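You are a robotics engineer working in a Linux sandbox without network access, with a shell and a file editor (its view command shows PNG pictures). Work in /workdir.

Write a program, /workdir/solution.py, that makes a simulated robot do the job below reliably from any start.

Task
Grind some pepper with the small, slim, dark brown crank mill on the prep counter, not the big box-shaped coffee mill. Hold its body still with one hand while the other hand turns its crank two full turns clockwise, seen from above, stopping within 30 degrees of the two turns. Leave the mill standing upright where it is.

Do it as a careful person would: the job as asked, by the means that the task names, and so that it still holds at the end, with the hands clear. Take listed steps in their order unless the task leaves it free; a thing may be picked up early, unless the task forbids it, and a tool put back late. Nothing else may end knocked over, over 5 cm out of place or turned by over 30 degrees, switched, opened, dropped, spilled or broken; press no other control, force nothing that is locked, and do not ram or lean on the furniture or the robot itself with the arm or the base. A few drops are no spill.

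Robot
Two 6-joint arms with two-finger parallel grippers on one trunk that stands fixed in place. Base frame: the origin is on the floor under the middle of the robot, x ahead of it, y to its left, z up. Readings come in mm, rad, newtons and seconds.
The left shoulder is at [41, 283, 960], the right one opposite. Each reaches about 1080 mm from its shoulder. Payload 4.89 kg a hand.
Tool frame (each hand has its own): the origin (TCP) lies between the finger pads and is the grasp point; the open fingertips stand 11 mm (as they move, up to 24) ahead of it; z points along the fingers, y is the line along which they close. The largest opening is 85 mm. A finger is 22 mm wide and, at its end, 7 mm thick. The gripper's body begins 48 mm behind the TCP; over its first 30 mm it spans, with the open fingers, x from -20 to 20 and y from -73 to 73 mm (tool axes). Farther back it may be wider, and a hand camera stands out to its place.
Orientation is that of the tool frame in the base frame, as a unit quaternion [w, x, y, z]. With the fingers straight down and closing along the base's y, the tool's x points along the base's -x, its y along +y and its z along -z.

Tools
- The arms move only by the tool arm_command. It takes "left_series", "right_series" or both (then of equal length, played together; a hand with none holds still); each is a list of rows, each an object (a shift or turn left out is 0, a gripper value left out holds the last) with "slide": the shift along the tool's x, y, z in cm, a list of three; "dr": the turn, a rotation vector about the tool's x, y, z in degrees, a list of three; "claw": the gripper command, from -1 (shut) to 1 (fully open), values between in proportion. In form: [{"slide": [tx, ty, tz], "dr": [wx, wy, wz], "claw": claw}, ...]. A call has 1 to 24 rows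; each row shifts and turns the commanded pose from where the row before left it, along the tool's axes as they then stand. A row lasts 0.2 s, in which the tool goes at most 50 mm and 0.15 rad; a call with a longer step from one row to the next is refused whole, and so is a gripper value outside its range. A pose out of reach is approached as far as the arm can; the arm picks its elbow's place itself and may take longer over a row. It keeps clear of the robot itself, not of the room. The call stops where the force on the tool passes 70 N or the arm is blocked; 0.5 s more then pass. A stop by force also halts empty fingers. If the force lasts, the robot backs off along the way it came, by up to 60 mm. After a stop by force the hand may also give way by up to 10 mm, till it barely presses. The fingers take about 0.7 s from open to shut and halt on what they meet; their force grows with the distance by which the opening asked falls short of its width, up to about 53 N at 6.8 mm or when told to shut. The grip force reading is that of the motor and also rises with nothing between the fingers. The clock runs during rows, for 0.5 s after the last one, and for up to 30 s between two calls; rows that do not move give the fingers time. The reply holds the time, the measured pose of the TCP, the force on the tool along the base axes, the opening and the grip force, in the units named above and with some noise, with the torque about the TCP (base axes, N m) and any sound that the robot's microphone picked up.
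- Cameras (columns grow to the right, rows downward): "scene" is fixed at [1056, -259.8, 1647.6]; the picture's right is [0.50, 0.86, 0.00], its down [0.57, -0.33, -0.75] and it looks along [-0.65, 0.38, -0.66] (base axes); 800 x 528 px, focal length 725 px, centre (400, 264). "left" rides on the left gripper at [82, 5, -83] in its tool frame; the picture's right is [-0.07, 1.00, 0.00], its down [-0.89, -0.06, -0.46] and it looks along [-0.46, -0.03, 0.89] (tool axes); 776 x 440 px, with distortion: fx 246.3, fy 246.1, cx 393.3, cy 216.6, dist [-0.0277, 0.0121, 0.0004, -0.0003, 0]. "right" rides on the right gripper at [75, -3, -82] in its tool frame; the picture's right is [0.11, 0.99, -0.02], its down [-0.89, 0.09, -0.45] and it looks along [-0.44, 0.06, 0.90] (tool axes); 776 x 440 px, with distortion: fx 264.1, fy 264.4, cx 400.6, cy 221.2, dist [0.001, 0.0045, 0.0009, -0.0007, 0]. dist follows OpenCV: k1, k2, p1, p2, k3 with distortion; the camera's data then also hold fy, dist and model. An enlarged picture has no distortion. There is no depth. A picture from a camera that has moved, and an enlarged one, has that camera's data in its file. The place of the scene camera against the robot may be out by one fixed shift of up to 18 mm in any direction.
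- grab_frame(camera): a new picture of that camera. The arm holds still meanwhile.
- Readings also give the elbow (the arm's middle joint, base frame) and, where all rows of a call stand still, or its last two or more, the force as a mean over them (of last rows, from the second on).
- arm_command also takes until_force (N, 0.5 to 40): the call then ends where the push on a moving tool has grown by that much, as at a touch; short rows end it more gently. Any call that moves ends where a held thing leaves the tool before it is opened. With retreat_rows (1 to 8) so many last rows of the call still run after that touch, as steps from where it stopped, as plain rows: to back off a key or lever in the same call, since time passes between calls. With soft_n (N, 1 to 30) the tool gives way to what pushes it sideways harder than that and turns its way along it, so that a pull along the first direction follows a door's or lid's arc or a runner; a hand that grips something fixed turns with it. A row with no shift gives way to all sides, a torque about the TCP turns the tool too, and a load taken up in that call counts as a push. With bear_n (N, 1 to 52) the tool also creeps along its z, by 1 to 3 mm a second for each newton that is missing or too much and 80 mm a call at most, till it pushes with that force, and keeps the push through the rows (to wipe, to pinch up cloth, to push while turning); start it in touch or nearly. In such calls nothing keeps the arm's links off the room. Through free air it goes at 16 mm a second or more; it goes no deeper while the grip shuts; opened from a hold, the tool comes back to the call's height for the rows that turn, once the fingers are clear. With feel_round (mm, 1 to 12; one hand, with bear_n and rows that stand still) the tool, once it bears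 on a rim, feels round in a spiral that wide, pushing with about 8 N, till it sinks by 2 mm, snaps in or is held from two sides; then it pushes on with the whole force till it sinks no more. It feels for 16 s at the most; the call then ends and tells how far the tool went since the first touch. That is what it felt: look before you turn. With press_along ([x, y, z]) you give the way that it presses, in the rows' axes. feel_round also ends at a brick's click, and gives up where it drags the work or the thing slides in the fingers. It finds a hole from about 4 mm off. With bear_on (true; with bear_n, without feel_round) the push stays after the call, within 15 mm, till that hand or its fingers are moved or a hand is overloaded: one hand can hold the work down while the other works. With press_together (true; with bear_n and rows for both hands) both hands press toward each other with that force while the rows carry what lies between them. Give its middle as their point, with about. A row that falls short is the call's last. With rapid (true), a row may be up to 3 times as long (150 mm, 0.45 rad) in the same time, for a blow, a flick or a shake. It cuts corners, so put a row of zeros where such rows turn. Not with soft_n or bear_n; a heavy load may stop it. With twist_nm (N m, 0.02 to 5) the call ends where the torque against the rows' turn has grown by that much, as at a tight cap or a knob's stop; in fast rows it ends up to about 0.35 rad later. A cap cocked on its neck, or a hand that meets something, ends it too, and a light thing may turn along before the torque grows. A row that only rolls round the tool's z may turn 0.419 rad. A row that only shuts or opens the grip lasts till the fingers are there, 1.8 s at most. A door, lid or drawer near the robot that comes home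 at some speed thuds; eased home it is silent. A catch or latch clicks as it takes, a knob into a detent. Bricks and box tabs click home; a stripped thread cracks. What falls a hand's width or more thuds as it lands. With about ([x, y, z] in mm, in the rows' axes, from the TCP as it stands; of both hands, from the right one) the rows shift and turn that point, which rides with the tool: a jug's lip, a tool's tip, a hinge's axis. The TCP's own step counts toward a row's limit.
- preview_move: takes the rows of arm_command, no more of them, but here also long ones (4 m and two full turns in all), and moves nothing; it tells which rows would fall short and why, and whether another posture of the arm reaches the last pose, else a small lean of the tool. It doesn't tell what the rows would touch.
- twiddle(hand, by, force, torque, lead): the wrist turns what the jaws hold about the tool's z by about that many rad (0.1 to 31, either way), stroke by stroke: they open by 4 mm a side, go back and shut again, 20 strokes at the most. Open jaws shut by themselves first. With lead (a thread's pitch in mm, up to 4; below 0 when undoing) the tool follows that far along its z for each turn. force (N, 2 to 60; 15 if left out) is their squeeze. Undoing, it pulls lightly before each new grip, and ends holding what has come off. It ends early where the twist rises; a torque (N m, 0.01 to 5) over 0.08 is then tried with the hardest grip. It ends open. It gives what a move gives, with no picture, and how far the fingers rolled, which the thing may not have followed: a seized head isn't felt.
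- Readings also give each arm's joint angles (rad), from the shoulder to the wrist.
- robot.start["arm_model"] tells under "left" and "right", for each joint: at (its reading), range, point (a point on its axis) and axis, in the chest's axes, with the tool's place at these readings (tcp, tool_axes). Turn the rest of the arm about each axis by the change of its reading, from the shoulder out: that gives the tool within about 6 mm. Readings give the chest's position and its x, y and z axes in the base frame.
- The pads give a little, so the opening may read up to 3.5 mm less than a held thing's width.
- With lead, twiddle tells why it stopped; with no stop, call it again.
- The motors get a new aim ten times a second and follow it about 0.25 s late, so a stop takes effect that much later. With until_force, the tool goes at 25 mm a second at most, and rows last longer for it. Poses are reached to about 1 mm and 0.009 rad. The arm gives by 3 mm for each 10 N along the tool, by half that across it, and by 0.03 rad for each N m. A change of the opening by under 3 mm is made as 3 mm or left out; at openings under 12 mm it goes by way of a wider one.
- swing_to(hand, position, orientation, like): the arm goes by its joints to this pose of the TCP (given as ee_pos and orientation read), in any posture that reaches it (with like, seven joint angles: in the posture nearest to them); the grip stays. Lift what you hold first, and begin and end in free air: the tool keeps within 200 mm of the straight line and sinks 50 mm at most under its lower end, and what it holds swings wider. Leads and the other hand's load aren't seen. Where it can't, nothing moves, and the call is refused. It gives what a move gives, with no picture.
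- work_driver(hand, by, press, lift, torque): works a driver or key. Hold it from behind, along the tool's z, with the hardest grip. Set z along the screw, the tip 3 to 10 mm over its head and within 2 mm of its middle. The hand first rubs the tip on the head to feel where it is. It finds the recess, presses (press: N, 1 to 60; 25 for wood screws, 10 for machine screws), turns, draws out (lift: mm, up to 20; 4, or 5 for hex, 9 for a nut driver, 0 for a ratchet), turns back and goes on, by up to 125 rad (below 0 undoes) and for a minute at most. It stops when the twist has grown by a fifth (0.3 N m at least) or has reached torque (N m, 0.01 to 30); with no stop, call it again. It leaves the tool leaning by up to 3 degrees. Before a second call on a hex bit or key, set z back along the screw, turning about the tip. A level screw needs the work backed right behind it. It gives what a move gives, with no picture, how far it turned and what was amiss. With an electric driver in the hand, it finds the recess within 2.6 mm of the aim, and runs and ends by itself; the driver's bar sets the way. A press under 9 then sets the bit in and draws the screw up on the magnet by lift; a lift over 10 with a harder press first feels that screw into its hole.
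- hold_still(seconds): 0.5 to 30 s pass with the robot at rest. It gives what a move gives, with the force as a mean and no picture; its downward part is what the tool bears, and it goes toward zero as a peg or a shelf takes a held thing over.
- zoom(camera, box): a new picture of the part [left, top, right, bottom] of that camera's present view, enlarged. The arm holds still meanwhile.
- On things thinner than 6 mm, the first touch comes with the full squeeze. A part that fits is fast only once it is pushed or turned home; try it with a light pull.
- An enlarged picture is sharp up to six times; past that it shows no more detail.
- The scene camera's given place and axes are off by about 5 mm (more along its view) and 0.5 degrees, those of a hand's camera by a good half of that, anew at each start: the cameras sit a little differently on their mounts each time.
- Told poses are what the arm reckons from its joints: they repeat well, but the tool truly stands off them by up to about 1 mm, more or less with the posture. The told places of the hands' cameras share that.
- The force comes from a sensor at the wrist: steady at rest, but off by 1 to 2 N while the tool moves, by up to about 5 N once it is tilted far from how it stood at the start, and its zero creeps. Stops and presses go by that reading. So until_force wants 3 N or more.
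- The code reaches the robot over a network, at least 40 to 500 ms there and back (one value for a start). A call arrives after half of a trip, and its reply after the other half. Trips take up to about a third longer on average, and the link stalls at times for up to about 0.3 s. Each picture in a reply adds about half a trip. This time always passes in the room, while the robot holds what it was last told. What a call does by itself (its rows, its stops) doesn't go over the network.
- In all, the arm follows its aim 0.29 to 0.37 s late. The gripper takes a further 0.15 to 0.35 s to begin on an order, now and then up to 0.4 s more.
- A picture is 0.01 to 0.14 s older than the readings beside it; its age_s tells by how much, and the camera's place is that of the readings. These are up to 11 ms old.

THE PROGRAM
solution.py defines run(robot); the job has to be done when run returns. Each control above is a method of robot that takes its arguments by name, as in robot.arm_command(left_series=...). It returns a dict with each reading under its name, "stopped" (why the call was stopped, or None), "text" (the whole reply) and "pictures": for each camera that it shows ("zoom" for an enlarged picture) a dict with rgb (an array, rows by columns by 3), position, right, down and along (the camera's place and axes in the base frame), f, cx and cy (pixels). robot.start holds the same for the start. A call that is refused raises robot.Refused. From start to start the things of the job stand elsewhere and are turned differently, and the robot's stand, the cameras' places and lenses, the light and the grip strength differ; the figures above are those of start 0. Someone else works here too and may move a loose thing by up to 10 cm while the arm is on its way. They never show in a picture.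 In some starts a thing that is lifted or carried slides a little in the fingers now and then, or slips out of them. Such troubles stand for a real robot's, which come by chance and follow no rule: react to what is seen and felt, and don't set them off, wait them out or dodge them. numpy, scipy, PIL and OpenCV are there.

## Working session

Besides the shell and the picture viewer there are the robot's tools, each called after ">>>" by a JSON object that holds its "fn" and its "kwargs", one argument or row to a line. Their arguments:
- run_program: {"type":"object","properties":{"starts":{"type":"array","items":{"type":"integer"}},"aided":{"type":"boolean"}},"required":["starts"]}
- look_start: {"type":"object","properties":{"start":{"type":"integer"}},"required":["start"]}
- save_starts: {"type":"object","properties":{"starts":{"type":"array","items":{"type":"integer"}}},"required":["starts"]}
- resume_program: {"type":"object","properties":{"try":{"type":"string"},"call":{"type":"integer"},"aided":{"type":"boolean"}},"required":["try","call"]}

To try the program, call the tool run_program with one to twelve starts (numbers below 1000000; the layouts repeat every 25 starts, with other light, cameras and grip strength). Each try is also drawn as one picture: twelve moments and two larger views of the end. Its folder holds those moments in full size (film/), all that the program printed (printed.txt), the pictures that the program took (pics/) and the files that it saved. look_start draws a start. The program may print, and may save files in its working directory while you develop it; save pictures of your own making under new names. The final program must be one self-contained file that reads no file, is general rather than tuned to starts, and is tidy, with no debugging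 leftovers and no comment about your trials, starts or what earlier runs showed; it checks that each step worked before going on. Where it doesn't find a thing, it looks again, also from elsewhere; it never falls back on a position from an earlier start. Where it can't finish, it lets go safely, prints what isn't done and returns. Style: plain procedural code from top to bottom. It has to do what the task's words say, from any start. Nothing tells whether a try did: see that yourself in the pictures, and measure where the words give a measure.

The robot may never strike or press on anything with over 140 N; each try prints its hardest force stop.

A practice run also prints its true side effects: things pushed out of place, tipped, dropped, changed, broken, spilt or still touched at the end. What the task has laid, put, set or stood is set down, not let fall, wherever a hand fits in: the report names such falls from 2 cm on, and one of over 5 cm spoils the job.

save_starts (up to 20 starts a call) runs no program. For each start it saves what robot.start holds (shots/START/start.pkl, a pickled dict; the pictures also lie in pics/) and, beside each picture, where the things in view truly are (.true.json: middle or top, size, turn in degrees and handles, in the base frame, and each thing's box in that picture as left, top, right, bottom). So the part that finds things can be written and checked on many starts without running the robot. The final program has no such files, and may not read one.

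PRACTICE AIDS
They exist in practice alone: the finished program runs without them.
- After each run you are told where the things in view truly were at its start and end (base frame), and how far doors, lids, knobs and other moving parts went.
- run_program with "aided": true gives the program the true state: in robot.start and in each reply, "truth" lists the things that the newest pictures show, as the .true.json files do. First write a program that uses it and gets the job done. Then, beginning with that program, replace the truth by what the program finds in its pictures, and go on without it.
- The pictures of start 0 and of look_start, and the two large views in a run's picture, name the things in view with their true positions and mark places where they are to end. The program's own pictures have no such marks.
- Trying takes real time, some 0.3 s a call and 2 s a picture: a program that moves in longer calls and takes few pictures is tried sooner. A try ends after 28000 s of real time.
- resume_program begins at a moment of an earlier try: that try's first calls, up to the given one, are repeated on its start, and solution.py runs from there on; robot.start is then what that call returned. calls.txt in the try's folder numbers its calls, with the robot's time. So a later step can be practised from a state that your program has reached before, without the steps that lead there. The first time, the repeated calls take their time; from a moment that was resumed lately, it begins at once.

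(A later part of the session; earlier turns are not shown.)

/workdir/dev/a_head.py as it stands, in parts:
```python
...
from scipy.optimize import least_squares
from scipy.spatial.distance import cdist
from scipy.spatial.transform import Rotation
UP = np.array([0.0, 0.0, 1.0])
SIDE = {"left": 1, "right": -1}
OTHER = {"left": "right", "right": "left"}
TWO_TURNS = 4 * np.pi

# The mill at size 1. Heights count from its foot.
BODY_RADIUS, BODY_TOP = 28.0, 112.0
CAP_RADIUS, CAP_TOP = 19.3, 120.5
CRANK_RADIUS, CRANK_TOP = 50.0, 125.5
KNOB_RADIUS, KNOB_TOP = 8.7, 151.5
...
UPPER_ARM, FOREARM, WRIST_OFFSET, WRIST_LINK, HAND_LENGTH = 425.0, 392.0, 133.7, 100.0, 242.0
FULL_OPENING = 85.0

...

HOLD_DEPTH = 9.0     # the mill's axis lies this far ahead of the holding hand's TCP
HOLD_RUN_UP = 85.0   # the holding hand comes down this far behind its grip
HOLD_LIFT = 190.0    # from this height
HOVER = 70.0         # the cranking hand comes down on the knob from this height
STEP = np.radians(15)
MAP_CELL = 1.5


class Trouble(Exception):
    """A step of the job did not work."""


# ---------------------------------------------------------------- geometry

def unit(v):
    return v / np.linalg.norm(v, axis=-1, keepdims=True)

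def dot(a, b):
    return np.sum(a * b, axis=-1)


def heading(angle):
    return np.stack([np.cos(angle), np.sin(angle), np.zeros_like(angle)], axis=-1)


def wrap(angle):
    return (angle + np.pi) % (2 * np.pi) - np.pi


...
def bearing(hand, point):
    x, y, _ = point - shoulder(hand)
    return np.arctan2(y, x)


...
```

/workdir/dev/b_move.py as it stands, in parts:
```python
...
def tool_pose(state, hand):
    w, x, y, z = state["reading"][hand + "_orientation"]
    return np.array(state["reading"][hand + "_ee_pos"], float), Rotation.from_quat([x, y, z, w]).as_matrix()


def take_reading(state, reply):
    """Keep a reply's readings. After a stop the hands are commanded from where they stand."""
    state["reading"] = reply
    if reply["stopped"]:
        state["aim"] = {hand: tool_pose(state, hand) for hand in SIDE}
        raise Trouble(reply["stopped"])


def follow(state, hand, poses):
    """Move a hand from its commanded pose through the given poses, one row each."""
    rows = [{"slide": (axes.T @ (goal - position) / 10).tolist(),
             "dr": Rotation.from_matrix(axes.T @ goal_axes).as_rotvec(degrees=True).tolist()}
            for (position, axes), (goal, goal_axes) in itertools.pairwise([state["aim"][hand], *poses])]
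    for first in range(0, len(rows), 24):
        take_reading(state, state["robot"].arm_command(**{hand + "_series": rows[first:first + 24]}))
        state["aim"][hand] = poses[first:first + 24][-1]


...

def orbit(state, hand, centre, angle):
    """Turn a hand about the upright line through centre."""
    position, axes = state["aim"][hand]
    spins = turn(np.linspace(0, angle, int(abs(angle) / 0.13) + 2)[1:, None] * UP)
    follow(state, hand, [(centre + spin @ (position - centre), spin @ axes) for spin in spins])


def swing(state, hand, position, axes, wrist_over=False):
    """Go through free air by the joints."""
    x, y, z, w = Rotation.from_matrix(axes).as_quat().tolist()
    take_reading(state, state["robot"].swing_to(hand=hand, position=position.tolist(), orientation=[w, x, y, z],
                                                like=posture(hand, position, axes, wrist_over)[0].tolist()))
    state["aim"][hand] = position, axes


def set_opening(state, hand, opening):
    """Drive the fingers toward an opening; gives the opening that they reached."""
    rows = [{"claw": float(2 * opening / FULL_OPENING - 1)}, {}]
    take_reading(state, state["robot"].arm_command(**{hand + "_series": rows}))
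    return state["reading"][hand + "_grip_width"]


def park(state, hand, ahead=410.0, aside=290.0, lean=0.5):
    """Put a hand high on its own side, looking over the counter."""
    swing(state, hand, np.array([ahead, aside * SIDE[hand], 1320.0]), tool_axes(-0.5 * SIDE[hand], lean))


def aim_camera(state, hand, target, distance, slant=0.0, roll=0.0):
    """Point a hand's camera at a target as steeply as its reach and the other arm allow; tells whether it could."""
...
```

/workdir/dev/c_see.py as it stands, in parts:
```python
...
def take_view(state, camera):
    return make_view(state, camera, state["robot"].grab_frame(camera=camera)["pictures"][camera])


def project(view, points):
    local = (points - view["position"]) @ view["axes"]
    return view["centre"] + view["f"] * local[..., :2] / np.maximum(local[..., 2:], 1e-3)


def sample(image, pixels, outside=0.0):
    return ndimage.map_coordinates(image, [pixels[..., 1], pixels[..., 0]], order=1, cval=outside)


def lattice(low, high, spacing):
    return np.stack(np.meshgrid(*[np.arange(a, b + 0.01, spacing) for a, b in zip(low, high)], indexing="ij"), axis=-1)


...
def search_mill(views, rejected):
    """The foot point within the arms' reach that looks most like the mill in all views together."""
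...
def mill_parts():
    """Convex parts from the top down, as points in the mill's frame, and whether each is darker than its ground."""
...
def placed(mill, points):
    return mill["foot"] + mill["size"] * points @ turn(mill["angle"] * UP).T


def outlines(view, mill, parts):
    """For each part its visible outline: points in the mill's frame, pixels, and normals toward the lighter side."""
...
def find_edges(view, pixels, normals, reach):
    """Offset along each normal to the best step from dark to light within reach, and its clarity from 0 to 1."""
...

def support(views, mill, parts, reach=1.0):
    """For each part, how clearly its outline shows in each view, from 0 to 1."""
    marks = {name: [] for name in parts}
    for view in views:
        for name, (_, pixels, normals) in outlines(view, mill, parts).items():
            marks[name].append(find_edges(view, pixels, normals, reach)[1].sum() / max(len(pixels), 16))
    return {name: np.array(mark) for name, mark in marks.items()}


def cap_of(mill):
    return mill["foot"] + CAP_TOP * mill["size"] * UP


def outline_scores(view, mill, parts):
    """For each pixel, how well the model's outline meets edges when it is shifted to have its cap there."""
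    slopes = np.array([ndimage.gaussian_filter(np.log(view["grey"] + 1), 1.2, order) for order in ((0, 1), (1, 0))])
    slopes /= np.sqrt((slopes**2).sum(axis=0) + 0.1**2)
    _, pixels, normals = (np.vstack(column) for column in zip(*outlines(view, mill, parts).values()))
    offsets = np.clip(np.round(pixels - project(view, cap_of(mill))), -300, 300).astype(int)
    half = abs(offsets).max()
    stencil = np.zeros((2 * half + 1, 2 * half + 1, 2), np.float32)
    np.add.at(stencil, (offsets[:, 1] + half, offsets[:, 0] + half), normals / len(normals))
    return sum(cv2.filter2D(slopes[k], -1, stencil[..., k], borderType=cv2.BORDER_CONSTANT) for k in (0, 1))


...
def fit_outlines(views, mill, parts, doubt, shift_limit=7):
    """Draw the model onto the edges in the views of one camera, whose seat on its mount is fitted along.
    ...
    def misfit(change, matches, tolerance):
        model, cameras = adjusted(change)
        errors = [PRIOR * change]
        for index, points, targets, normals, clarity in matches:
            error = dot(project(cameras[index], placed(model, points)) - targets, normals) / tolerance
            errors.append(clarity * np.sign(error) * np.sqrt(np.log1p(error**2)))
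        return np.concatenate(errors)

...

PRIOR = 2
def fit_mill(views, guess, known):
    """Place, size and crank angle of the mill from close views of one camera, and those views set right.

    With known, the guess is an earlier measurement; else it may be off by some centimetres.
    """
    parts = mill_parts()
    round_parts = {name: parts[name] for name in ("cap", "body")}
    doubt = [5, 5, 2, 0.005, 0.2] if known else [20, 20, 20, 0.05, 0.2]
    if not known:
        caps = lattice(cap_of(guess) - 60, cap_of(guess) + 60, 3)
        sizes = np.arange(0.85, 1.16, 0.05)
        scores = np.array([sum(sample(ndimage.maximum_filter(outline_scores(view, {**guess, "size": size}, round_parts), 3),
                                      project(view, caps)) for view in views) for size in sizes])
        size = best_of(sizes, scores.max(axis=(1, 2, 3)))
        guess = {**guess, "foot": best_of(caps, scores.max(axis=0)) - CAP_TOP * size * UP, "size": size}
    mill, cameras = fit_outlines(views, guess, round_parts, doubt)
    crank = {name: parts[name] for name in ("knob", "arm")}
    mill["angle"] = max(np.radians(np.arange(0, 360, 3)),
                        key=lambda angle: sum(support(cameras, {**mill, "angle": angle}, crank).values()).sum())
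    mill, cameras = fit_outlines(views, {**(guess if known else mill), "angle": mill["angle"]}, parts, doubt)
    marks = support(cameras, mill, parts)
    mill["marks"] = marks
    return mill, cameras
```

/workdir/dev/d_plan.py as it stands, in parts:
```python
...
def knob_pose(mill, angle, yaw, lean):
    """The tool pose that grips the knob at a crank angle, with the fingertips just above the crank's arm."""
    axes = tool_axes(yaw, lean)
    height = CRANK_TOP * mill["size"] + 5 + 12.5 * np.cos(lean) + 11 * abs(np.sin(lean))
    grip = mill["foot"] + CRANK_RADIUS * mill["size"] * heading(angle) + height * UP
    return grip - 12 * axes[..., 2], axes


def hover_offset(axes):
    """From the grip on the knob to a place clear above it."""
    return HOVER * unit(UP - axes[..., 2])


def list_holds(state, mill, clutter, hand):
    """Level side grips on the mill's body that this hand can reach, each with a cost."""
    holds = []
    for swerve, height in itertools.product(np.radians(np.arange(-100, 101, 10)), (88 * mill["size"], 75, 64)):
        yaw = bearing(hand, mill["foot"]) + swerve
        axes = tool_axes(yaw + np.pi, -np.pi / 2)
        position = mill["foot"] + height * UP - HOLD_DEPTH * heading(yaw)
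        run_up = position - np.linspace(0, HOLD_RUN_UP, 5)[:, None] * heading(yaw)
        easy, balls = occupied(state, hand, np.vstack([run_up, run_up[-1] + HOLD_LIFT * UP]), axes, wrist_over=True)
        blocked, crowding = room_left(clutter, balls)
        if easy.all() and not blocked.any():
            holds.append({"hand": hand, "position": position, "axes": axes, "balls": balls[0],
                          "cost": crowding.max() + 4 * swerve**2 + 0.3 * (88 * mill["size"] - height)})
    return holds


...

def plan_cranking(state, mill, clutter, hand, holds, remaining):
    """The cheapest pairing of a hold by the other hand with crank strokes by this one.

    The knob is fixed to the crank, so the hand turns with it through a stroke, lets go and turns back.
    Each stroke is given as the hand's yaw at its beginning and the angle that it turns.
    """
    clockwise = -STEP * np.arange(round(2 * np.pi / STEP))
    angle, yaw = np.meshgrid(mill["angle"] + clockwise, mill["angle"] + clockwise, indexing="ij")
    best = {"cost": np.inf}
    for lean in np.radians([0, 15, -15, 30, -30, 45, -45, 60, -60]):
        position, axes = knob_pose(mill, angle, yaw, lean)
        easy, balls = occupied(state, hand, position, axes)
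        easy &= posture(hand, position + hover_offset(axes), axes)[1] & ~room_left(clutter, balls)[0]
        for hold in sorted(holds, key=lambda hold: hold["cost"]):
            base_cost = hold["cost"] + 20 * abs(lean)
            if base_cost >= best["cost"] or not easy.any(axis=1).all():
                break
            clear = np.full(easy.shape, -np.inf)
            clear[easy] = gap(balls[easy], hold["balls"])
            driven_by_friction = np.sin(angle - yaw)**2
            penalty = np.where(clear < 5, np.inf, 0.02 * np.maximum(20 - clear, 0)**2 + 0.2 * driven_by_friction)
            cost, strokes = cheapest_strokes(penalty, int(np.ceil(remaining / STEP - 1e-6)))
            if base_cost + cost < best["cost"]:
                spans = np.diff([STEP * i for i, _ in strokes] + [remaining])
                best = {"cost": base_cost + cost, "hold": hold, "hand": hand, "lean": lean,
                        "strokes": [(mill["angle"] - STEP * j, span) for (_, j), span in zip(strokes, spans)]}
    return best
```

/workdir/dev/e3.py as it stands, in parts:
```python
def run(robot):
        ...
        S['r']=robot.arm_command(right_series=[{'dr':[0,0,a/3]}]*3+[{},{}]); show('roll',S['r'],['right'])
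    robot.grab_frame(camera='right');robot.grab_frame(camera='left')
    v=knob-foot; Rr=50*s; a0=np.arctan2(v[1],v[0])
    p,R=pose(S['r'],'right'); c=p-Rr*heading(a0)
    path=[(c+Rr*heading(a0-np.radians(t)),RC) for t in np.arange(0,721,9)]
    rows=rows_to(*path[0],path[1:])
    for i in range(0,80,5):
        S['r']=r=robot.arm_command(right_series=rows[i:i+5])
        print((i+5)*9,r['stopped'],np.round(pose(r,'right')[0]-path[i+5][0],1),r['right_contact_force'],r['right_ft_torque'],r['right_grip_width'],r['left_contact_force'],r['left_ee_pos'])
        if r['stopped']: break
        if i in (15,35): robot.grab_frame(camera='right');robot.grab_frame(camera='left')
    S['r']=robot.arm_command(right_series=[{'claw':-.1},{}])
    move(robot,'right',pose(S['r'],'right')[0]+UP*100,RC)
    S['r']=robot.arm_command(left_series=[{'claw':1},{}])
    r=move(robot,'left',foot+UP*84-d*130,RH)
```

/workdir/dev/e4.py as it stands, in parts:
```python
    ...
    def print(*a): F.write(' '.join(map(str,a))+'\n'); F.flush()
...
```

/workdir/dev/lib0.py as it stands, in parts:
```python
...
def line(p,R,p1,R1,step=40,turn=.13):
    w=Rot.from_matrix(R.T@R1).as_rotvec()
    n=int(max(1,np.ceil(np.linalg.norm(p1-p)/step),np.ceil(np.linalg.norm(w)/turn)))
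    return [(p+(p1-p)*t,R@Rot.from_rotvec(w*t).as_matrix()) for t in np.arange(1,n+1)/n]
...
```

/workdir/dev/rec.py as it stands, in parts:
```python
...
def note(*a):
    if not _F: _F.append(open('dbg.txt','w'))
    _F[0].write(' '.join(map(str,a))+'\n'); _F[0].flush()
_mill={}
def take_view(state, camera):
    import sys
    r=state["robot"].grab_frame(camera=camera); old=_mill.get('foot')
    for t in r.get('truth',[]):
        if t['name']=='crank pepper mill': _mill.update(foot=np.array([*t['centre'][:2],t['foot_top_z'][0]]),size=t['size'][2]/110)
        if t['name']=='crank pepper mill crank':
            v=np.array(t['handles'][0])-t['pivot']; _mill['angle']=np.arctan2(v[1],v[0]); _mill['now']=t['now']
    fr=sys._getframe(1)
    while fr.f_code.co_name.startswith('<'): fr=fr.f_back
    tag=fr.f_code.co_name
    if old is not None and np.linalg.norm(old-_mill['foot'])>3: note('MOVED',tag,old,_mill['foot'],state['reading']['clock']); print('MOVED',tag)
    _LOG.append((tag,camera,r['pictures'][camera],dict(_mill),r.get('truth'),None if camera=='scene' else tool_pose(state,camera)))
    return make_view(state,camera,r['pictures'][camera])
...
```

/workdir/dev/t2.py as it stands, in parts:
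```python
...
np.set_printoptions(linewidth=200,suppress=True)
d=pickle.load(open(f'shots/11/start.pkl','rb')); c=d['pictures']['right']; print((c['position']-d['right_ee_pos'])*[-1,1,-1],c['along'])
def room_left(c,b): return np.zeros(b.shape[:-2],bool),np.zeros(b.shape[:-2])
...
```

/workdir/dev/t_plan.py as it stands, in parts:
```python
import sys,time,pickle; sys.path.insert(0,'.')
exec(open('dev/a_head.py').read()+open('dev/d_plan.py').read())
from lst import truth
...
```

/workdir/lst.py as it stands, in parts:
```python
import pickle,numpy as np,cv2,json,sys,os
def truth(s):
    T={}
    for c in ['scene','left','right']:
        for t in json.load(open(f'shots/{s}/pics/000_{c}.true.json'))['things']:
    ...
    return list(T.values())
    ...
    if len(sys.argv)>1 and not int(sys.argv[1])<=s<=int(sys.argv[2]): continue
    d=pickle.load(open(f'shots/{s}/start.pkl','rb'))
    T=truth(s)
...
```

```bash
cd /workdir && python3 - <<'E'
from lst import *
r=[]
for s in range(25):
    d=pickle.load(open(f'shots/{s}/start.pkl','rb')); m=[t for t in truth(s) if t['name']=='crank pepper mill'][0]
    r.append(min(d['left_ee_pos'][2],d['right_ee_pos'][2])-m['foot_top_z'][0])
print(np.round(sorted(r)))

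s=open('dev/a_head.py').read()
s=s.replace("from scipy.spatial.distance","from scipy.spatial import KDTree\nfrom scipy.spatial.distance")
s=s.replace("TWO_TURNS = 4 * np.pi\n","TWO_TURNS = 4 * np.pi\nNEAR_ENOUGH = np.radians(12)\nATTEMPTS = 6\n")
a=s.index("HOLD_DEPTH ="); b=s.index("class Trouble")
s=s[:a]+'''HOLD_DEPTH = 9.0       # the mill's axis lies this far ahead of the holding hand's TCP
HOLD_RUN_UP = 85.0     # the holding hand comes down this far behind its grip,
HOLD_LIFT = 190.0      # from this height
HOVER = 70.0           # the cranking hand comes down on the knob from this height
TOUCH = 12.0           # newtons at which a hand that should meet nothing stops
STEP = np.radians(15)  # crank strokes are planned in steps of this angle
MAP_CELL = 1.5         # the clutter is mapped on a grid of this width

# Distance, slant and roll of the camera for the close views of the mill.
CLOSE_VIEWS = [(360, 0, 0), (280, 0.5, 0), (230, 0, 1.4), (220, 0, 0), (230, 0, -1.4), (280, -0.5, 0)]


'''+s[b:]
open('dev/a_head.py','w').write(s)

s=open('dev/b_move.py').read()
a=s.index("def follow("); b=s.index("def orbit(")
s=s[:a]+'''def follow(state, hand, poses, **limits):
    """Move a hand from its commanded pose through the given poses, one row each."""
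    rows = [{"slide": (axes.T @ (goal - position) / 10).tolist(),
             "dr": Rotation.from_matrix(axes.T @ goal_axes).as_rotvec(degrees=True).tolist()}
            for (position, axes), (goal, goal_axes) in zip([state["aim"][hand], *poses], poses)]
    take_reading(state, state["robot"].arm_command(**{hand + "_series": rows}, **limits))
    state["aim"][hand] = poses[-1]


def slide(state, hand, shift, **limits):
    """Shift a hand along a straight line."""
    position, axes = state["aim"][hand]
    shares = np.linspace(0, 1, int(np.linalg.norm(shift) / 25) + 2)[1:]
    follow(state, hand, [(position + share * shift, axes) for share in shares], **limits)


'''+s[b:]
s=s.replace('''def swing(''','''def true_up(state, hand):
    """Check that a free hand stands where it was sent, and take out a small drift."""
    goal, measured = state["aim"][hand], tool_pose(state, hand)
    error = np.linalg.norm(goal[0] - measured[0])
    if error > 1.5:
        state["aim"][hand] = measured
        require(error < 8, f"the {hand} hand did not get where it was sent")
        follow(state, hand, [goal])


def swing(''')
s=s.replace('''    """Drive the fingers toward an opening; gives the opening that they reached."""
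''','').replace('''    return state["reading"][hand + "_grip_width"]
''','')
open('dev/b_move.py','w').write(s)

s=open('dev/a_head.py').read()
s=s.replace('''did not work."""
''','''did not work."""


def require(condition, complaint):
    if not condition:
        raise Trouble(complaint)
''')
open('dev/a_head.py','w').write(s)

s=open('dev/c_see.py').read()
a=s.index("def support("); b=s.index("def cap_of(")
s=s[:a]+'''def support(views, mill, parts):
    """How clearly the outlines of the parts show in the views, from 0 to 1."""
    return np.mean([find_edges(view, pixels, normals, 1.0)[1].sum() / max(len(pixels), 16)
                    for view in views for _, pixels, normals in outlines(view, mill, parts).values()])


'''+s[b:]
s=s.replace("PRIOR * change","2 * change").replace("\nPRIOR = 2\n","\n\n")
s=s.replace("from close views of one camera, and those views set right.","from close views of one camera.")
s=s.replace('''    mill["angle"] = max(np.radians(np.arange(0, 360, 3)),
                        key=lambda angle: sum(support(cameras, {**mill, "angle": angle}, crank).values()).sum())
    mill, cameras = fit_outlines(views, {**(guess if known else mill), "angle": mill["angle"]}, parts, doubt)
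    marks = support(cameras, mill, parts)
    mill["marks"] = marks
    return mill, cameras
''','''    angle = max(np.radians(np.arange(0, 360, 3)), key=lambda angle: support(cameras, {**mill, "angle": angle}, crank))
    mill, cameras = fit_outlines(views, {**(guess if known else mill), "angle": angle}, parts, doubt)
    require(support(cameras, mill, parts) > (0.4 if known else 0.5) and abs(mill["size"] - 1) < 0.2,
            "the close views do not show the mill where it was expected")
    return mill


def measure_mill(state, hand, guess, known):
    """Look at the mill from several sides with one hand's camera and fit the model to the views."""
    set_opening(state, hand, FULL_OPENING)
    views = [take_view(state, hand) for view in CLOSE_VIEWS if aim_camera(state, hand, cap_of(guess), *view)]
    require(len(views) >= 3, "the camera can't get round the mill")
    return fit_mill(views, guess, known)


def find_mill(state):
    """Look over the counter with all cameras, from new places after each miss, and measure the likeliest find."""
    for hand in sorted(SIDE, key=lambda hand: -SIDE[hand] * tool_pose(state, hand)[0][1]):
        park(state, hand)
    views = []
    for hand in SIDE:
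        for lookout in (LOOKOUTS[len(state["rejected"]) % len(LOOKOUTS)], ()):
            park(state, hand, *lookout)
            views.append(take_view(state, hand))
    foot = search_mill([*views, take_view(state, "scene")], state["rejected"])
    hand = "left" if foot[1] > 0 else "right"
    try:
        return measure_mill(state, hand, {"foot": foot, "size": 1.0, "angle": 0.0}, known=False)
    except Trouble:
        state["rejected"].append(foot)
        raise
    finally:
        park(state, hand)


def check_mill_in_place(state, hand, mill):
    """Make sure, by one picture, that the mill still stands as it was measured."""
    parts = mill_parts()
    seen, cameras = fit_outlines([take_view(state, hand)], mill, parts, [20, 20, 0.5, 0.002, 0.05], shift_limit=12)
    require(support(cameras, seen, parts) > 0.36 and np.linalg.norm(seen["foot"] - mill["foot"]) < 25,
            "the mill no longer stands where it was measured")
''')
open('dev/c_see.py','w').write(s)

s=open('dev/a_head.py').read()
s=s.replace("# Distance, slant and roll","# How far ahead and aside a hand goes, and how it leans, to look over the counter.\nLOOKOUTS = [(520, 130, 0.75), (640, 330, 0.6), (400, 110, 0.25)]\n# Distance, slant and roll")
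open('dev/a_head.py','w').write(s)

s=open('dev/d_plan.py').read()
s=s.replace('''        blocked, crowding = room_left(clutter, balls)
        if easy.all() and not blocked.any():
            holds.append({"hand": hand, "position": position, "axes": axes, "balls": balls[0],
                          "cost": crowding.max() + 4 * swerve**2 + 0.3 * (88 * mill["size"] - height)})
''','''        room = room_left(clutter, balls).min()
        if easy.all() and room > -3:
            failures = sum(old["hand"] == hand and dot(old["axes"][:, 2], axes[:, 2]) > 0.96 for old in state["tried"])
            cost = 0.06 * max(25 - room, 0)**2 + 4 * swerve**2 + 0.3 * (88 * mill["size"] - height) + 15 * failures
            holds.append({"hand": hand, "position": position, "axes": axes, "balls": balls[0], "cost": cost})
''').replace("& ~room_left(clutter, balls)[0]","& (room_left(clutter, balls) > 0)").replace("clear < 5","clear < 3")
s=s.replace("hand, holds, remaining):","hand, holds):").replace('''    best = {"cost": np.inf}
''','''    best, remaining = {"cost": np.inf}, state["remaining"]
''')
open('dev/d_plan.py','w').write(s)
E
cat > dev/c_map.py <<'E'


# ---------------------------------------------------------------- seeing the clutter

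def raised_points(views, counter):
    """Points on things that stand on the counter, from three views: the second moved along x, the third along y."""
    eye = views[0]["position"]
    ground = lattice((eye[0] - 500, eye[1] - 600, counter), (eye[0] + 700, eye[1] + 600, counter), MAP_CELL)[:, :, 0]
    pixels = [project(view, ground).astype(np.float32) for view in views]
    flat = [cv2.convertScaleAbs(cv2.remap(view["colour"], spots, None, cv2.INTER_CUBIC))
            for view, spots in zip(views, pixels)]
    free = np.all([sample(view["free"], spots) for view, spots in zip(views, pixels)], axis=0)
    matcher = cv2.StereoSGBM_create(minDisparity=-48, numDisparities=112, blockSize=5, P1=600, P2=2400,
                                    disp12MaxDiff=1, uniquenessRatio=10, speckleWindowSize=60, speckleRange=1)
    rises = []
    for axis in (0, 1):
        base = (views[axis + 1]["position"] - eye)[axis]
        quarters = 1 - axis + (2 if base < 0 else 0)
        disparity = matcher.compute(*(np.rot90(flat[k], quarters).copy() for k in (0, axis + 1))) / 16
        shift = np.rot90(disparity, -quarters) * MAP_CELL
        rises.append((eye - ground) * (shift / (shift + abs(base)))[..., None])
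    rise = np.mean(rises, axis=0)
    sure = free & (abs(rises[0] - rises[1])[..., 2] < 11)
    bare = sure & (abs(rise[..., 2]) < 25)
    level = np.median(rise[bare, 2]) if bare.sum() > 2000 else 0.0
    return (ground + rise - level * UP)[ndimage.binary_opening(sure & (rise[..., 2] > level + 12), iterations=2)]


def map_clutter(state, mill):
    """A search tree of points that fill the other things round the mill and on the hands' ways to it."""
    foot, size = mill["foot"], mill["size"]
    clouds = []
    for hand in SIDE:
        for beyond in (70, -170):
            if aim_camera(state, hand, cap_of(mill) + beyond * heading(bearing(hand, foot)), 320):
                inward = np.diag(np.copysign(80, [500, 60 * SIDE[hand], 0] - state["aim"][hand][0]))
                views = [take_view(state, hand)]
                for shift in (inward[0], inward[1] - inward[0]):
                    slide(state, hand, shift)
                    views.append(take_view(state, hand))
                clouds.append(raised_points(views, foot[2]))
        park(state, hand)
    require(clouds, "the mill's surroundings can't be seen")
    tops = np.unique(np.round(np.vstack(clouds) / 5) * 5, axis=0)
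    off_axis, off_knob = cdist([foot[:2], knob_of(mill)[:2]], tops[:, :2])
    tops = tops[(tops[:, 0] > ROBOT_FRONT) & (off_axis > 56 * size) & (off_knob > 25)]
    filled = np.vstack([tops - depth * UP for depth in range(0, 200, 15)])
    return KDTree(filled[filled[:, 2] > foot[2] + 10])


def room_left(clutter, balls):
    """Least distance between each of several sets of balls and the clutter."""
    return (clutter.query(balls[..., :3], distance_upper_bound=100)[0] - balls[..., 3]).min(axis=-1)
E
sed -i 's/^FULL_OPENING = 85.0/FULL_OPENING = 85.0\nROBOT_FRONT = 190.0/' dev/a_head.py
python3 - <<'E'
s=open('/workdir/dev/c_see.py').read()
s=s.replace('''def outline_scores(''','''def knob_of(mill):
    return placed(mill, np.array([CRANK_RADIUS, 0, CRANK_TOP]))


def outline_scores(''')
open('/workdir/dev/c_see.py','w').write(s)
E
cat > dev/f_job.py <<'E'


# ---------------------------------------------------------------- the job

def check_grip(state, hand, width, tolerance, thing):
    require(abs(state["reading"][hand + "_grip_width"] - width) < tolerance, f"the {hand} hand has no grip on {thing}")


def work_crank(state, mill, plan):
    """Take the knob, turn it through the planned strokes while counting the angle, and lift off again."""
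    hand, yaw = plan["hand"], plan["strokes"][0][0]
    knob_width, body_width = 2 * KNOB_RADIUS * mill["size"], 2 * BODY_RADIUS * mill["size"]
    position, axes = knob_pose(mill, mill["angle"], yaw, plan["lean"])
    set_opening(state, hand, knob_width + 16)
    swing(state, hand, position + hover_offset(axes), axes)
    try:
        slide(state, hand, -hover_offset(axes), until_force=TOUCH)
        for stroke, (first_yaw, span) in enumerate(plan["strokes"]):
            if stroke > 0:
                set_opening(state, hand, knob_width + 16)
                orbit(state, hand, knob_of(mill), first_yaw - yaw)
            true_up(state, hand)
            set_opening(state, hand, 0)
            check_grip(state, hand, knob_width, 5, "the knob")
            for angle in np.diff(np.linspace(0, span, int(span / 2.2) + 2)):
                check_grip(state, OTHER[hand], body_width, 9, "the mill")
                orbit(state, hand, mill["foot"], -angle)
                mill["angle"] -= angle
                state["remaining"] -= angle
                check_grip(state, hand, knob_width, 5, "the knob")
            yaw = first_yaw - span
    finally:
        set_opening(state, hand, knob_width + 16)
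        slide(state, hand, hover_offset(state["aim"][hand][1]))


def grind(state, mill, clutter, hold):
    """Crank the held mill till the camera confirms that the two turns are full."""
    hand = OTHER[hold["hand"]]
    mill.update(measure_mill(state, hand, mill, known=True))
    for _ in range(ATTEMPTS):
        check_grip(state, hold["hand"], 2 * BODY_RADIUS * mill["size"], 9, "the mill")
        plan = plan_cranking(state, mill, clutter, hand, [hold])
        require(plan["cost"] < np.inf, "the crank can't be turned past the holding hand")
        try:
            work_crank(state, mill, plan)
        except Trouble as trouble:
            print(f"Cranking broken off: {trouble}")
        seen = measure_mill(state, hand, mill, known=True)
        state["remaining"] += wrap(seen["angle"] - mill["angle"])
        mill.update(seen)
        if state["remaining"] < NEAR_ENOUGH:
            break
    park(state, hand)


def hold_and_grind(state, mill, clutter, hold):
    """Take the mill's body from the side, have the other hand grind, and let go by the same way."""
    hand, position, axes = hold["hand"], hold["position"], hold["axes"]
    ahead = axes[:, 2]
    above = position - HOLD_RUN_UP * ahead + HOLD_LIFT * UP
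    state["tried"].append(hold)
    set_opening(state, hand, FULL_OPENING)
    swing(state, hand, above, axes, wrist_over=True)
    try:
        for shift in np.vstack([np.outer([0.4, 0.6], -HOLD_LIFT * UP), np.outer([0.5, 0.5], HOLD_RUN_UP * ahead)]):
            slide(state, hand, shift, until_force=TOUCH)
            true_up(state, hand)
            check_mill_in_place(state, hand, mill)
        set_opening(state, hand, 0)
        check_grip(state, hand, 2 * BODY_RADIUS * mill["size"], 9, "the mill")
        grind(state, mill, clutter, hold)
    finally:
        set_opening(state, hand, FULL_OPENING)
        slide(state, hand, ahead * dot(above - state["aim"][hand][0], ahead))
        slide(state, hand, above - state["aim"][hand][0])
    check_mill_in_place(state, hand, mill)


def run(robot):
    state = {"robot": robot, "reading": robot.start, "aim": {}, "mount": {}, "rejected": [], "tried": [],
             "remaining": TWO_TURNS}
    for hand in SIDE:
        position, axes = state["aim"][hand] = tool_pose(state, hand)
        state["mount"][hand] = axes.T @ (robot.start["pictures"][hand]["position"] - position)
    for _ in range(ATTEMPTS):
        try:
            mill = find_mill(state)
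            clutter = map_clutter(state, mill)
            plan = min((plan_cranking(state, mill, clutter, hand, list_holds(state, mill, clutter, OTHER[hand]))
                        for hand in SIDE), key=lambda plan: plan["cost"])
            require(plan["cost"] < np.inf, "there is no room for both hands at the mill")
            hold_and_grind(state, mill, clutter, plan["hold"])
        except (Trouble, robot.Refused) as trouble:
            print(f"A step did not work: {trouble}")
        if state["remaining"] < NEAR_ENOUGH:
            break
    turned = np.degrees(TWO_TURNS - state["remaining"])
    print(f"{'Done' if abs(turned - 720) < 30 else 'Not done'}: the crank went {turned:.0f} of 720 degrees clockwise.")
E
cat >> dev/rec.py <<'E'
_pc=plan_cranking
def plan_cranking(state,mill,clutter,hand,holds):
    p=_pc(state,mill,clutter,hand,holds)
    if 'hold' in p:
        d=p['hold']['axes'][:,2]
        note('PLAN',hand,round(p['cost']),'lean',np.degrees(p['lean']).round(),'yaw',np.degrees(np.arctan2(d[1],d[0])).round(),'h',round(p['hold']['position'][2]-mill['foot'][2]),'holdcost',round(p['hold']['cost']),np.degrees(p['strokes']).round()[:,1])
    else: note('PLAN none',hand,len(holds))
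    return p
_su=support
def support(views,mill,parts):
    v=_su(views,mill,parts)
    if len(parts)==4: note('FIT',len(views),views[0]['camera'],'%.2f'%v,mill['foot'],'%.3f %.1f'%(mill['size'],np.degrees(wrap(mill['angle']))),*(['ERR',cap_of(mill)-cap_of(_mill),'%.3f %.1f'%(mill['size']-_mill['size'],np.degrees(wrap(mill['angle']-_mill['angle'])))] if _mill else []))
    return v
E
cat > dev/build.sh <<'E'
#!/bin/bash
cd /workdir
python3 - "$@" <<'P'
import sys
names=['a_head','b_move','c_see','c_map','d_plan','f_job']+sys.argv[1:]
open('solution.py','w').write('\n\n\n'.join(open(f'dev/{n}.py').read().strip('\n') for n in names)+'\n')
P
python3 -c "import solution"
E
chmod +x dev/build.sh; dev/build.sh rec; python3 -m pyflakes solution.py 2>&1 | head
```

```text
[259. 261. 269. 280. 280. 281. 281. 282. 284. 285. 285. 294. 296. 307.
 308. 309. 318. 323. 331. 335. 345. 347. 355. 358. 367.]
python3.13: No module named pyflakes
```

>>> {"fn": "run_program", "kwargs": {
  "starts": [2,5,10],
  "aided": true
}}

```text
start 2: the program ran to its end; ended at 403 s after 278 calls; force stops 0; side effects: none; picture: runs/009_start2/film.png
truly, at the start (base frame, mm): crank pepper mill middle [394.0, 115.0, 915.0], turned 170.0 degrees; crank pepper mill crank middle [375.0, 118.0, 981.0], turned to -0.0 degrees (shut 0.0, open 360.0); spice jar cap middle [651.0, 330.0, 956.0], turned -72.0 degrees; spice jar middle [651.0, 330.0, 912.0], turned -72.0 degrees; bowl middle [696.0, 428.0, 888.0], turned -90.0 degrees; rice jar lid middle [703.0, 239.0, 963.0], turned -106.0 degrees; crank pepper mill drawer middle [395.0, 121.0, 875.0], slid to 0.0 (shut 0.0, open 38.0); dough ball middle [706.0, 565.0, 883.0], turned -90.0 degrees; spice jar cap middle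 [795.0, 351.0, 956.0], turned -71.0 degrees; side plate middle [707.0, 586.0, 874.0], turned -90.0 degrees; dough ball middle [707.0, 606.0, 883.0], turned -90.0 degrees; rice jar middle [703.0, 239.0, 915.0], turned -106.0 degrees; banana piece middle [627.0, -31.0, 875.0], turned -101.0 degrees; spice jar middle [795.0, 351.0, 912.0], turned -71.0 degrees; lentil jar lid middle [708.0, 90.0, 963.0], turned -48.0 degrees; banana piece middle [650.0, 8.0, 875.0], turned -121.0 degrees
truly, at the end (base frame, mm): crank pepper mill middle [394.0, 116.0, 915.0], turned 171.0 degrees; crank pepper mill crank middle [374.0, 118.0, 981.0], turned to 718.0 degrees (shut 0.0, open 360.0); crank pepper mill drawer middle [394.0, 121.0, 875.0], slid to 0.0 (shut 0.0, open 38.0); banana piece middle [627.0, -31.0, 875.0], turned -101.0 degrees; banana piece middle [650.0, 8.0, 875.0], turned -121.0 degrees; lentil jar lid middle [708.0, 90.0, 963.0], turned -48.0 degrees; berry tray middle [656.0, -22.0, 875.0], turned -121.0 degrees; mango piece middle [662.0, -52.0, 877.0], turned -61.0 degrees; mango piece middle [685.0, -13.0, 877.0], turned -81.0 degrees; kitchen timer minute button middle [586.0, -219.0, 883.0], slid to -0.0 (shut 0.0, open 3.0); lentil jar middle [708.0, 90.0, 915.0], turned -48.0 degrees; spice jar cap middle [651.0, 330.0, 956.0], turned -72.0 degrees; rice jar lid middle [703.0, 239.0, 963.0], turned -106.0 degrees
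truly, parts that move: crank pepper mill crank turns from 0 (shut) to 360 (open) degrees: -0 at the start, -0.6 to 718 on the way, 718 at the end; crank pepper mill drawer slides from 0 (shut) to 38 (open) mm: 0 at the start, 0 to 0 on the way, 0 at the end; kitchen timer minute button slides from 0 (shut) to 3 (open) mm: -0 at the start, -0 to -0 on the way, -0 at the end; kitchen timer second button slides from 0 (shut) to 3 (open) mm: -0 at the start, -0 to -0 on the way, -0 at the end; probe thermometer button slides from 0 (shut) to 3 (open) mm: -0 at the start, -0 to -0 on the way, -0 at the end; kitchen timer start button slides from 0 (shut) to 3 (open) mm: -0 at the start, -0 to -0 on the way, -0 at the end
solution.py:512: RuntimeWarning: divide by zero encountered in divide
  rises.append((eye - ground) * (shift / (shift + abs(base)))[..., None])
A step did not work: the rows must be a list of 1 to 24 entries
A step did not work: the rows must be a list of 1 to 24 entries
Done: the crank went 719 of 720 degrees clockwise.

start 5: the program ran to its end; ended at 258 s after 164 calls; force stops 0; side effects: none; picture: runs/009_start5/film.png
truly, at the start (base frame, mm): crank pepper mill middle [916.0, -12.0, 1025.0], turned 170.0 degrees; crank pepper mill crank middle [894.0, -9.0, 1099.0], turned to -0.0 degrees (shut 0.0, open 360.0); food tub cap middle [467.0, 115.0, 1039.0], turned 97.0 degrees; food tub middle [467.0, 115.0, 1003.0], turned 97.0 degrees; sponge middle [604.0, 127.0, 983.0]; label maker soup key middle [566.0, -36.0, 1012.0], slid to -0.0 (shut 0.0, open 3.0); label maker rice key middle [560.0, -106.0, 1012.0], slid to -0.0 (shut 0.0, open 3.0); label maker beans key middle [563.0, -71.0, 1012.0], slid to -0.0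 (shut 0.0, open 3.0); label maker print button middle [602.0, -48.0, 1012.0], slid to -0.0 (shut 0.0, open 3.0); label maker middle [520.0, -68.0, 988.0], turned 85.0 degrees; label maker power button middle [598.0, -101.0, 1012.0], slid to -0.0 (shut 0.0, open 3.0); kitchen scale middle [551.0, -327.0, 976.0], turned 97.0 degrees; spoon middle [757.0, 110.0, 971.0], turned 69.0 degrees; kitchen scale tare button middle [635.0, -258.0, 987.0], slid to -0.0 (shut 0.0, open 2.0)
truly, at the end (base frame, mm): crank pepper mill middle [915.0, -12.0, 1025.0], turned 170.0 degrees; crank pepper mill crank middle [894.0, -9.0, 1099.0], turned to 718.6 degrees (shut 0.0, open 360.0); kitchen timer minute button middle [912.0, 124.0, 989.0], slid to -0.0 (shut 0.0, open 3.0); kitchen timer second button middle [904.0, 152.0, 989.0], slid to -0.0 (shut 0.0, open 3.0); kitchen timer start button middle [896.0, 179.0, 989.0], slid to -0.0 (shut 0.0, open 3.0); kitchen timer middle [888.0, 147.0, 976.0], turned 106.0 degrees; spoon middle [757.0, 110.0, 971.0], turned 69.0 degrees; banana piece middle [818.0, -81.0, 980.0], turned 126.0 degrees; mango piece middle [774.0, -94.0, 981.0], turned 166.0 degrees; berry tray middle [803.0, -112.0, 980.0], turned 106.0 degrees; banana piece middle [832.0, -130.0, 980.0], turned 106.0 degrees; mango piece middle [788.0, -143.0, 981.0], turned 146.0 degrees; lentil jar lid middle [899.0, -242.0, 1079.0], turned 136.0 degrees; tortilla press top plate middle [476.0, -594.0, 1133.0], turned to 105.0 degrees (shut 0.0, open 105.0); kitchen scale middle [551.0, -327.0, 976.0], turned 97.0 degrees; label maker print button middle [602.0, -48.0, 1012.0], slid to -0.0 (shut 0.0, open 3.0)
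truly, parts that move: crank pepper mill crank turns from 0 (shut) to 360 (open) degrees: -0 at the start, -0 to 718.6 on the way, 718.6 at the end; label maker soup key slides from 0 (shut) to 3 (open) mm: -0 at the start, -0 to -0 on the way, -0 at the end; label maker rice key slides from 0 (shut) to 3 (open) mm: -0 at the start, -0 to -0 on the way, -0 at the end; label maker beans key slides from 0 (shut) to 3 (open) mm: -0 at the start, -0 to -0 on the way, -0 at the end; label maker print button slides from 0 (shut) to 3 (open) mm: -0 at the start, -0 to -0 on the way, -0 at the end; label maker power button slides from 0 (shut) to 3 (open) mm: -0 at the start, -0 to -0 on the way, -0 at the end; kitchen scale tare button slides from 0 (shut) to 2 (open) mm: -0 at the start, -0 to -0 on the way, -0 at the end; tortilla press top plate turns from 0 (shut) to 105 (open) degrees: 105 at the start, 105 to 105 on the way, 105 at the end
Done: the crank went 719 of 720 degrees clockwise.

start 10: the program ran to its end; ended at 507 s after 285 calls; force stops 0; side effects: none; picture: runs/009_start10/film.png
truly, at the start (base frame, mm): crank pepper mill middle [481.0, 258.0, 911.0], turned 88.0 degrees; crank pepper mill crank middle [482.0, 277.0, 977.0], turned to -0.0 degrees (shut 0.0, open 360.0); spice jar cap middle [536.0, 402.0, 950.0], turned -73.0 degrees; lentil jar lid middle [580.0, 202.0, 959.0], turned -66.0 degrees; spice jar middle [536.0, 402.0, 906.0], turned -73.0 degrees; rice jar lid middle [596.0, 320.0, 959.0], turned -84.0 degrees; bowl middle [576.0, 507.0, 884.0], turned -84.0 degrees; lentil jar middle [580.0, 202.0, 911.0], turned -66.0 degrees; banana piece middle [596.0, 102.0, 870.0], turned -69.0 degrees; banana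 piece middle [611.0, 62.0, 870.0], turned -49.0 degrees; rice jar middle [596.0, 320.0, 911.0], turned -84.0 degrees; crank pepper mill drawer middle [487.0, 258.0, 870.0], slid to 0.0 (shut 0.0, open 39.0); spice jar cap middle [682.0, 363.0, 950.0], turned -107.0 degrees; berry tray middle [624.0, 90.0, 870.0], turned -69.0 degrees; kitchen timer minute button middle [591.0, -143.0, 878.0], slid to -0.0 (shut 0.0, open 3.0); mango piece middle [636.0, 118.0, 872.0], turned -29.0 degrees
truly, at the end (base frame, mm): crank pepper mill middle [483.0, 257.0, 911.0], turned 87.0 degrees; crank pepper mill crank middle [484.0, 277.0, 977.0], turned to 719.6 degrees (shut 0.0, open 360.0); lentil jar lid middle [580.0, 202.0, 959.0], turned -66.0 degrees; lentil jar middle [580.0, 202.0, 911.0], turned -66.0 degrees; rice jar lid middle [596.0, 320.0, 959.0], turned -84.0 degrees; crank pepper mill drawer middle [489.0, 257.0, 870.0], slid to 0.0 (shut 0.0, open 39.0); spice jar cap middle [536.0, 402.0, 950.0], turned -73.0 degrees; rice jar middle [596.0, 320.0, 911.0], turned -84.0 degrees; mango piece middle [636.0, 118.0, 872.0], turned -29.0 degrees; berry tray middle [624.0, 90.0, 870.0], turned -69.0 degrees; spice jar middle [536.0, 402.0, 906.0], turned -73.0 degrees; mango piece middle [651.0, 77.0, 872.0], turned -9.0 degrees; spice jar cap middle [682.0, 363.0, 950.0], turned -107.0 degrees; probe thermometer button middle [723.0, 163.0, 876.0], slid to -0.0 (shut 0.0, open 3.0); spice jar middle [682.0, 363.0, 906.0], turned -107.0 degrees; probe thermometer middle [737.0, 80.0, 865.0], turned -81.0 degrees
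truly, parts that move: crank pepper mill crank turns from 0 (shut) to 360 (open) degrees: -0 at the start, -0 to 719.6 on the way, 719.6 at the end; crank pepper mill drawer slides from 0 (shut) to 39 (open) mm: 0 at the start, 0 to 0 on the way, 0 at the end; kitchen timer minute button slides from 0 (shut) to 3 (open) mm: -0 at the start, -0 to -0 on the way, -0 at the end; kitchen timer second button slides from 0 (shut) to 3 (open) mm: -0 at the start, -0 to -0 on the way, -0 at the end; probe thermometer button slides from 0 (shut) to 3 (open) mm: -0 at the start, -0 to -0 on the way, -0 at the end; kitchen timer start button slides from 0 (shut) to 3 (open) mm: -0 at the start, -0 to -0 on the way, -0 at the end; label maker power button slides from 0 (shut) to 3 (open) mm: -0 at the start, -0 to -0 on the way, -0 at the end
A step did not work: the rows must be a list of 1 to 24 entries
A step did not work: the rows must be a list of 1 to 24 entries
Done: the crank went 719 of 720 degrees clockwise.
```

```bash
cd /workdir && python3 - <<'E'
s=open('dev/b_move.py').read()
s=s.replace('''    take_reading(state, state["robot"].arm_command(**{hand + "_series": rows}, **limits))
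    state["aim"][hand] = poses[-1]
''','''    for first in range(0, len(rows), 24):
        take_reading(state, state["robot"].arm_command(**{hand + "_series": rows[first:first + 24]}, **limits))
        state["aim"][hand] = poses[first:first + 24][-1]
''')
open('dev/b_move.py','w').write(s)
s=open('dev/c_map.py').read()
s=s.replace("shift = np.rot90(disparity, -quarters) * MAP_CELL","shift = np.maximum(np.rot90(disparity, -quarters) * MAP_CELL, -abs(base) / 2)")
open('dev/c_map.py','w').write(s)
E
for s in 2 5 10; do echo == $s; grep -E '^(FIT|PLAN|MOVED)' runs/009_start$s/dbg.txt | sed 's/\[[^]]*\] [01]\.[0-9]* [-0-9.]* ERR//' | head -12; done; grep -E 'map_clutter' runs/009_start2/dbg.txt | head -8 | cut -c1-130;  grep -E 'work_crank' runs/009_start5/dbg.txt | sed -n 3,14p
```

```text
== 2
FIT 6 left 0.67  [0.52 0.03 1.46] 0.019 0.3
PLAN left 5 lean 0.0 yaw 58.0 h 86 holdcost 0 [225. 180. 315.]
PLAN none right 0
FIT 1 right 0.63  [1.18 0.4  1.43] 0.019 1.3
FIT 1 right 0.80  [1.34 1.73 1.44] 0.019 1.3
FIT 1 right 0.70  [1.51 1.6  1.44] 0.019 1.8
FIT 1 right 0.45  [7.45 8.93 1.53] 0.019 0.3
FIT 6 left 0.64  [0.19 0.46 0.73] 0.019 0.4
PLAN left 5 lean 0.0 yaw 58.0 h 86 holdcost 0 [225. 180. 315.]
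FIT 6 left 0.76  [0.26 0.62 0.23] 0.011 -0.6
PLAN left 2 lean 0.0 yaw 78.0 h 85 holdcost 0 [180. 315.]
PLAN none right 0
== 5
FIT 6 right 0.63  [ 0.14  1.19 -0.63] 0.001 0.7
PLAN left 66 lean 60.0 yaw 46.0 h 95 holdcost 5 [75. 75. 75. 30. 30. 15. 15. 30. 60. 75. 60. 60. 15. 30. 15. 15. 15. 30.]
PLAN right 55 lean 60.0 yaw -57.0 h 95 holdcost 1 [30. 15. 15. 15. 30. 60. 75. 75. 60. 30. 15. 15. 45. 75. 90. 75.]
FIT 1 left 0.66  [ 1.19 -7.03 -0.64] 0.001 -1.7
FIT 1 left 0.62  [ 1.25 -6.4  -0.64] 0.001 -1.3
FIT 1 left 0.59  [ 1.24 -5.97 -0.64] 0.001 -1.6
FIT 1 left 0.42  [ 0.63 -6.75 -0.61] 0.001 -2.2
FIT 6 right 0.59  [1.22 1.73 0.37] 0.001 1.0
PLAN right 53 lean 60.0 yaw -57.0 h 93 holdcost 1 [30. 15. 15. 15. 30. 75. 75. 90. 45. 15. 15. 15. 45. 75. 90. 75.]
FIT 6 right 0.59  [2.17 0.66 0.99] 0.001 1.0
FIT 1 left 0.67  [ 1.63 -6.84  0.98] 0.001 -1.7
== 10
FIT 6 left 0.73  [ 0.89 -0.52  1.47] -0.008 0.1
PLAN left 7 lean 0.0 yaw 48.0 h 84 holdcost 0 [240.  45. 195. 240.]
PLAN none right 0
FIT 1 right 0.62  [-1.46 -0.67  1.44] -0.009 0.5
FIT 1 right 0.63  [-1.43 -0.33  1.44] -0.008 0.7
FIT 1 right 0.63  [-1.59 -0.41  1.44] -0.008 0.2
FIT 1 right 0.43  [3.67 6.37 1.53] -0.008 -0.8
FIT 6 left 0.69  [ 0.27 -0.15  0.73] -0.008 0.1
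PLAN left 8 lean 0.0 yaw 48.0 h 85 holdcost 0 [240.  45. 195. 240.]
FIT 6 left 0.76  [ 0.81 -0.75  0.05] -0.010 -0.0
PLAN left 5 lean 0.0 yaw 28.0 h 84 holdcost 1 [180. 135. 120.]
PLAN none right 0
map_clutter/aim_camera/swing 33.7 None ('l', [484.9, 32.7, 1198.5], [0.4, 0.2, 0.2], 85.1) ('r', [410.1, -290.2, 1319.9], [-0.8, 0
map_clutter/slide/follow 36.2 None ('l', [564.6, 32.6, 1197.7], [0.0, -0.1, 0.0], 85.1) ('r', [410.1, -290.2, 1319.9], [-0.6, 0.4,
map_clutter/slide/follow 38.0 None ('l', [484.9, 112.6, 1197.0], [0.5, 0.2, -0.1], 85.1) ('r', [410.0, -290.1, 1319.9], [-1.1, 0.2
map_clutter/aim_camera/swing 40.9 None ('l', [308.9, 194.2, 1196.8], [0.1, -0.1, -0.2], 85.1) ('r', [410.1, -290.3, 1319.5], [-1.0
map_clutter/slide/follow 43.4 None ('l', [388.0, 194.1, 1197.8], [0.3, 0.2, 0.0], 85.1) ('r', [410.1, -290.2, 1319.5], [-1.0, 0.1,
map_clutter/slide/follow 45.3 None ('l', [307.1, 114.6, 1197.6], [0.5, 0.4, -0.2], 85.1) ('r', [410.0, -290.2, 1319.5], [-0.8, 0.3
map_clutter/park/swing 47.7 None ('l', [409.0, 289.9, 1320.5], [-0.4, 0.4, -0.7], 85.1) ('r', [410.0, -290.0, 1319.6], [-0.8, -0.2
map_clutter/aim_camera/swing 50.2 None ('l', [409.3, 290.0, 1320.2], [-0.5, 1.0, -0.3], 85.1) ('r', [434.9, 191.2, 1202.2], [-0.4,
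work_crank/slide/follow 110.1 None ('l', [910.4, -3.4, 1060.1], [-3.5, -2.6, 2.1], 58.9) ('r', [861.9, -12.8, 1127.7], [-0.5, -0.9, 0.4], 34.4)
grind/work_crank/set_opening 111.8 None ('l', [910.2, -3.4, 1060.0], [-5.3, -2.3, 1.8], 58.9) ('r', [862.4, -13.0, 1127.7], [1.7, -0.6, 0.6], 18.9)
work_crank/orbit/follow 113.5 None ('l', [910.0, -3.4, 1060.2], [-6.8, -2.3, 1.5], 58.9) ('r', [868.8, 13.3, 1128.3], [2.1, -1.1, 0.5], 18.9)
grind/work_crank/set_opening 115.0 None ('l', [910.5, -3.0, 1060.3], [-3.5, -1.6, 4.2], 58.9) ('r', [868.4, 14.5, 1128.4], [-0.6, 0.3, 0.0], 35.2)
work_crank/orbit/follow 116.7 None ('l', [910.5, -3.1, 1060.3], [-4.3, -1.1, 5.1], 58.9) ('r', [873.2, 11.8, 1127.3], [-0.9, -0.3, 0.4], 35.2)
grind/work_crank/set_opening 118.3 None ('l', [910.2, -2.8, 1060.1], [-3.9, -1.4, 4.3], 58.9) ('r', [873.6, 11.4, 1126.9], [0.3, -2.3, 0.7], 18.9)
work_crank/orbit/follow 119.7 None ('l', [910.2, -2.6, 1060.0], [-5.7, 0.1, 3.9], 58.9) ('r', [881.0, 21.8, 1127.0], [1.7, -2.9, -0.1], 18.9)
grind/work_crank/set_opening 121.2 None ('l', [910.4, -2.8, 1060.2], [-4.1, -0.5, 4.5], 58.9) ('r', [881.0, 22.0, 1128.4], [-0.7, -0.3, -0.3], 34.4)
work_crank/orbit/follow 122.5 None ('l', [910.4, -2.8, 1060.2], [-4.3, -0.3, 4.8], 58.9) ('r', [883.6, 21.0, 1127.7], [0.1, 0.3, 0.1], 34.4)
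grind/work_crank/set_opening 124.2 None ('l', [910.4, -2.8, 1060.1], [-5.2, -0.1, 4.9], 58.9) ('r', [883.7, 20.8, 1127.5], [0.6, -1.5, 0.2], 18.9)
work_crank/orbit/follow 125.5 None ('l', [910.4, -2.8, 1060.0], [-4.4, -1.3, 4.3], 58.9) ('r', [893.2, 28.4, 1127.5], [-1.2, -2.2, -0.3], 18.9)
grind/work_crank/set_opening 126.9 None ('l', [910.5, -3.0, 1060.1], [-3.6, -1.2, 4.5], 58.9) ('r', [892.7, 28.8, 1127.7], [-0.7, 0.0, -0.1], 34.4)
```

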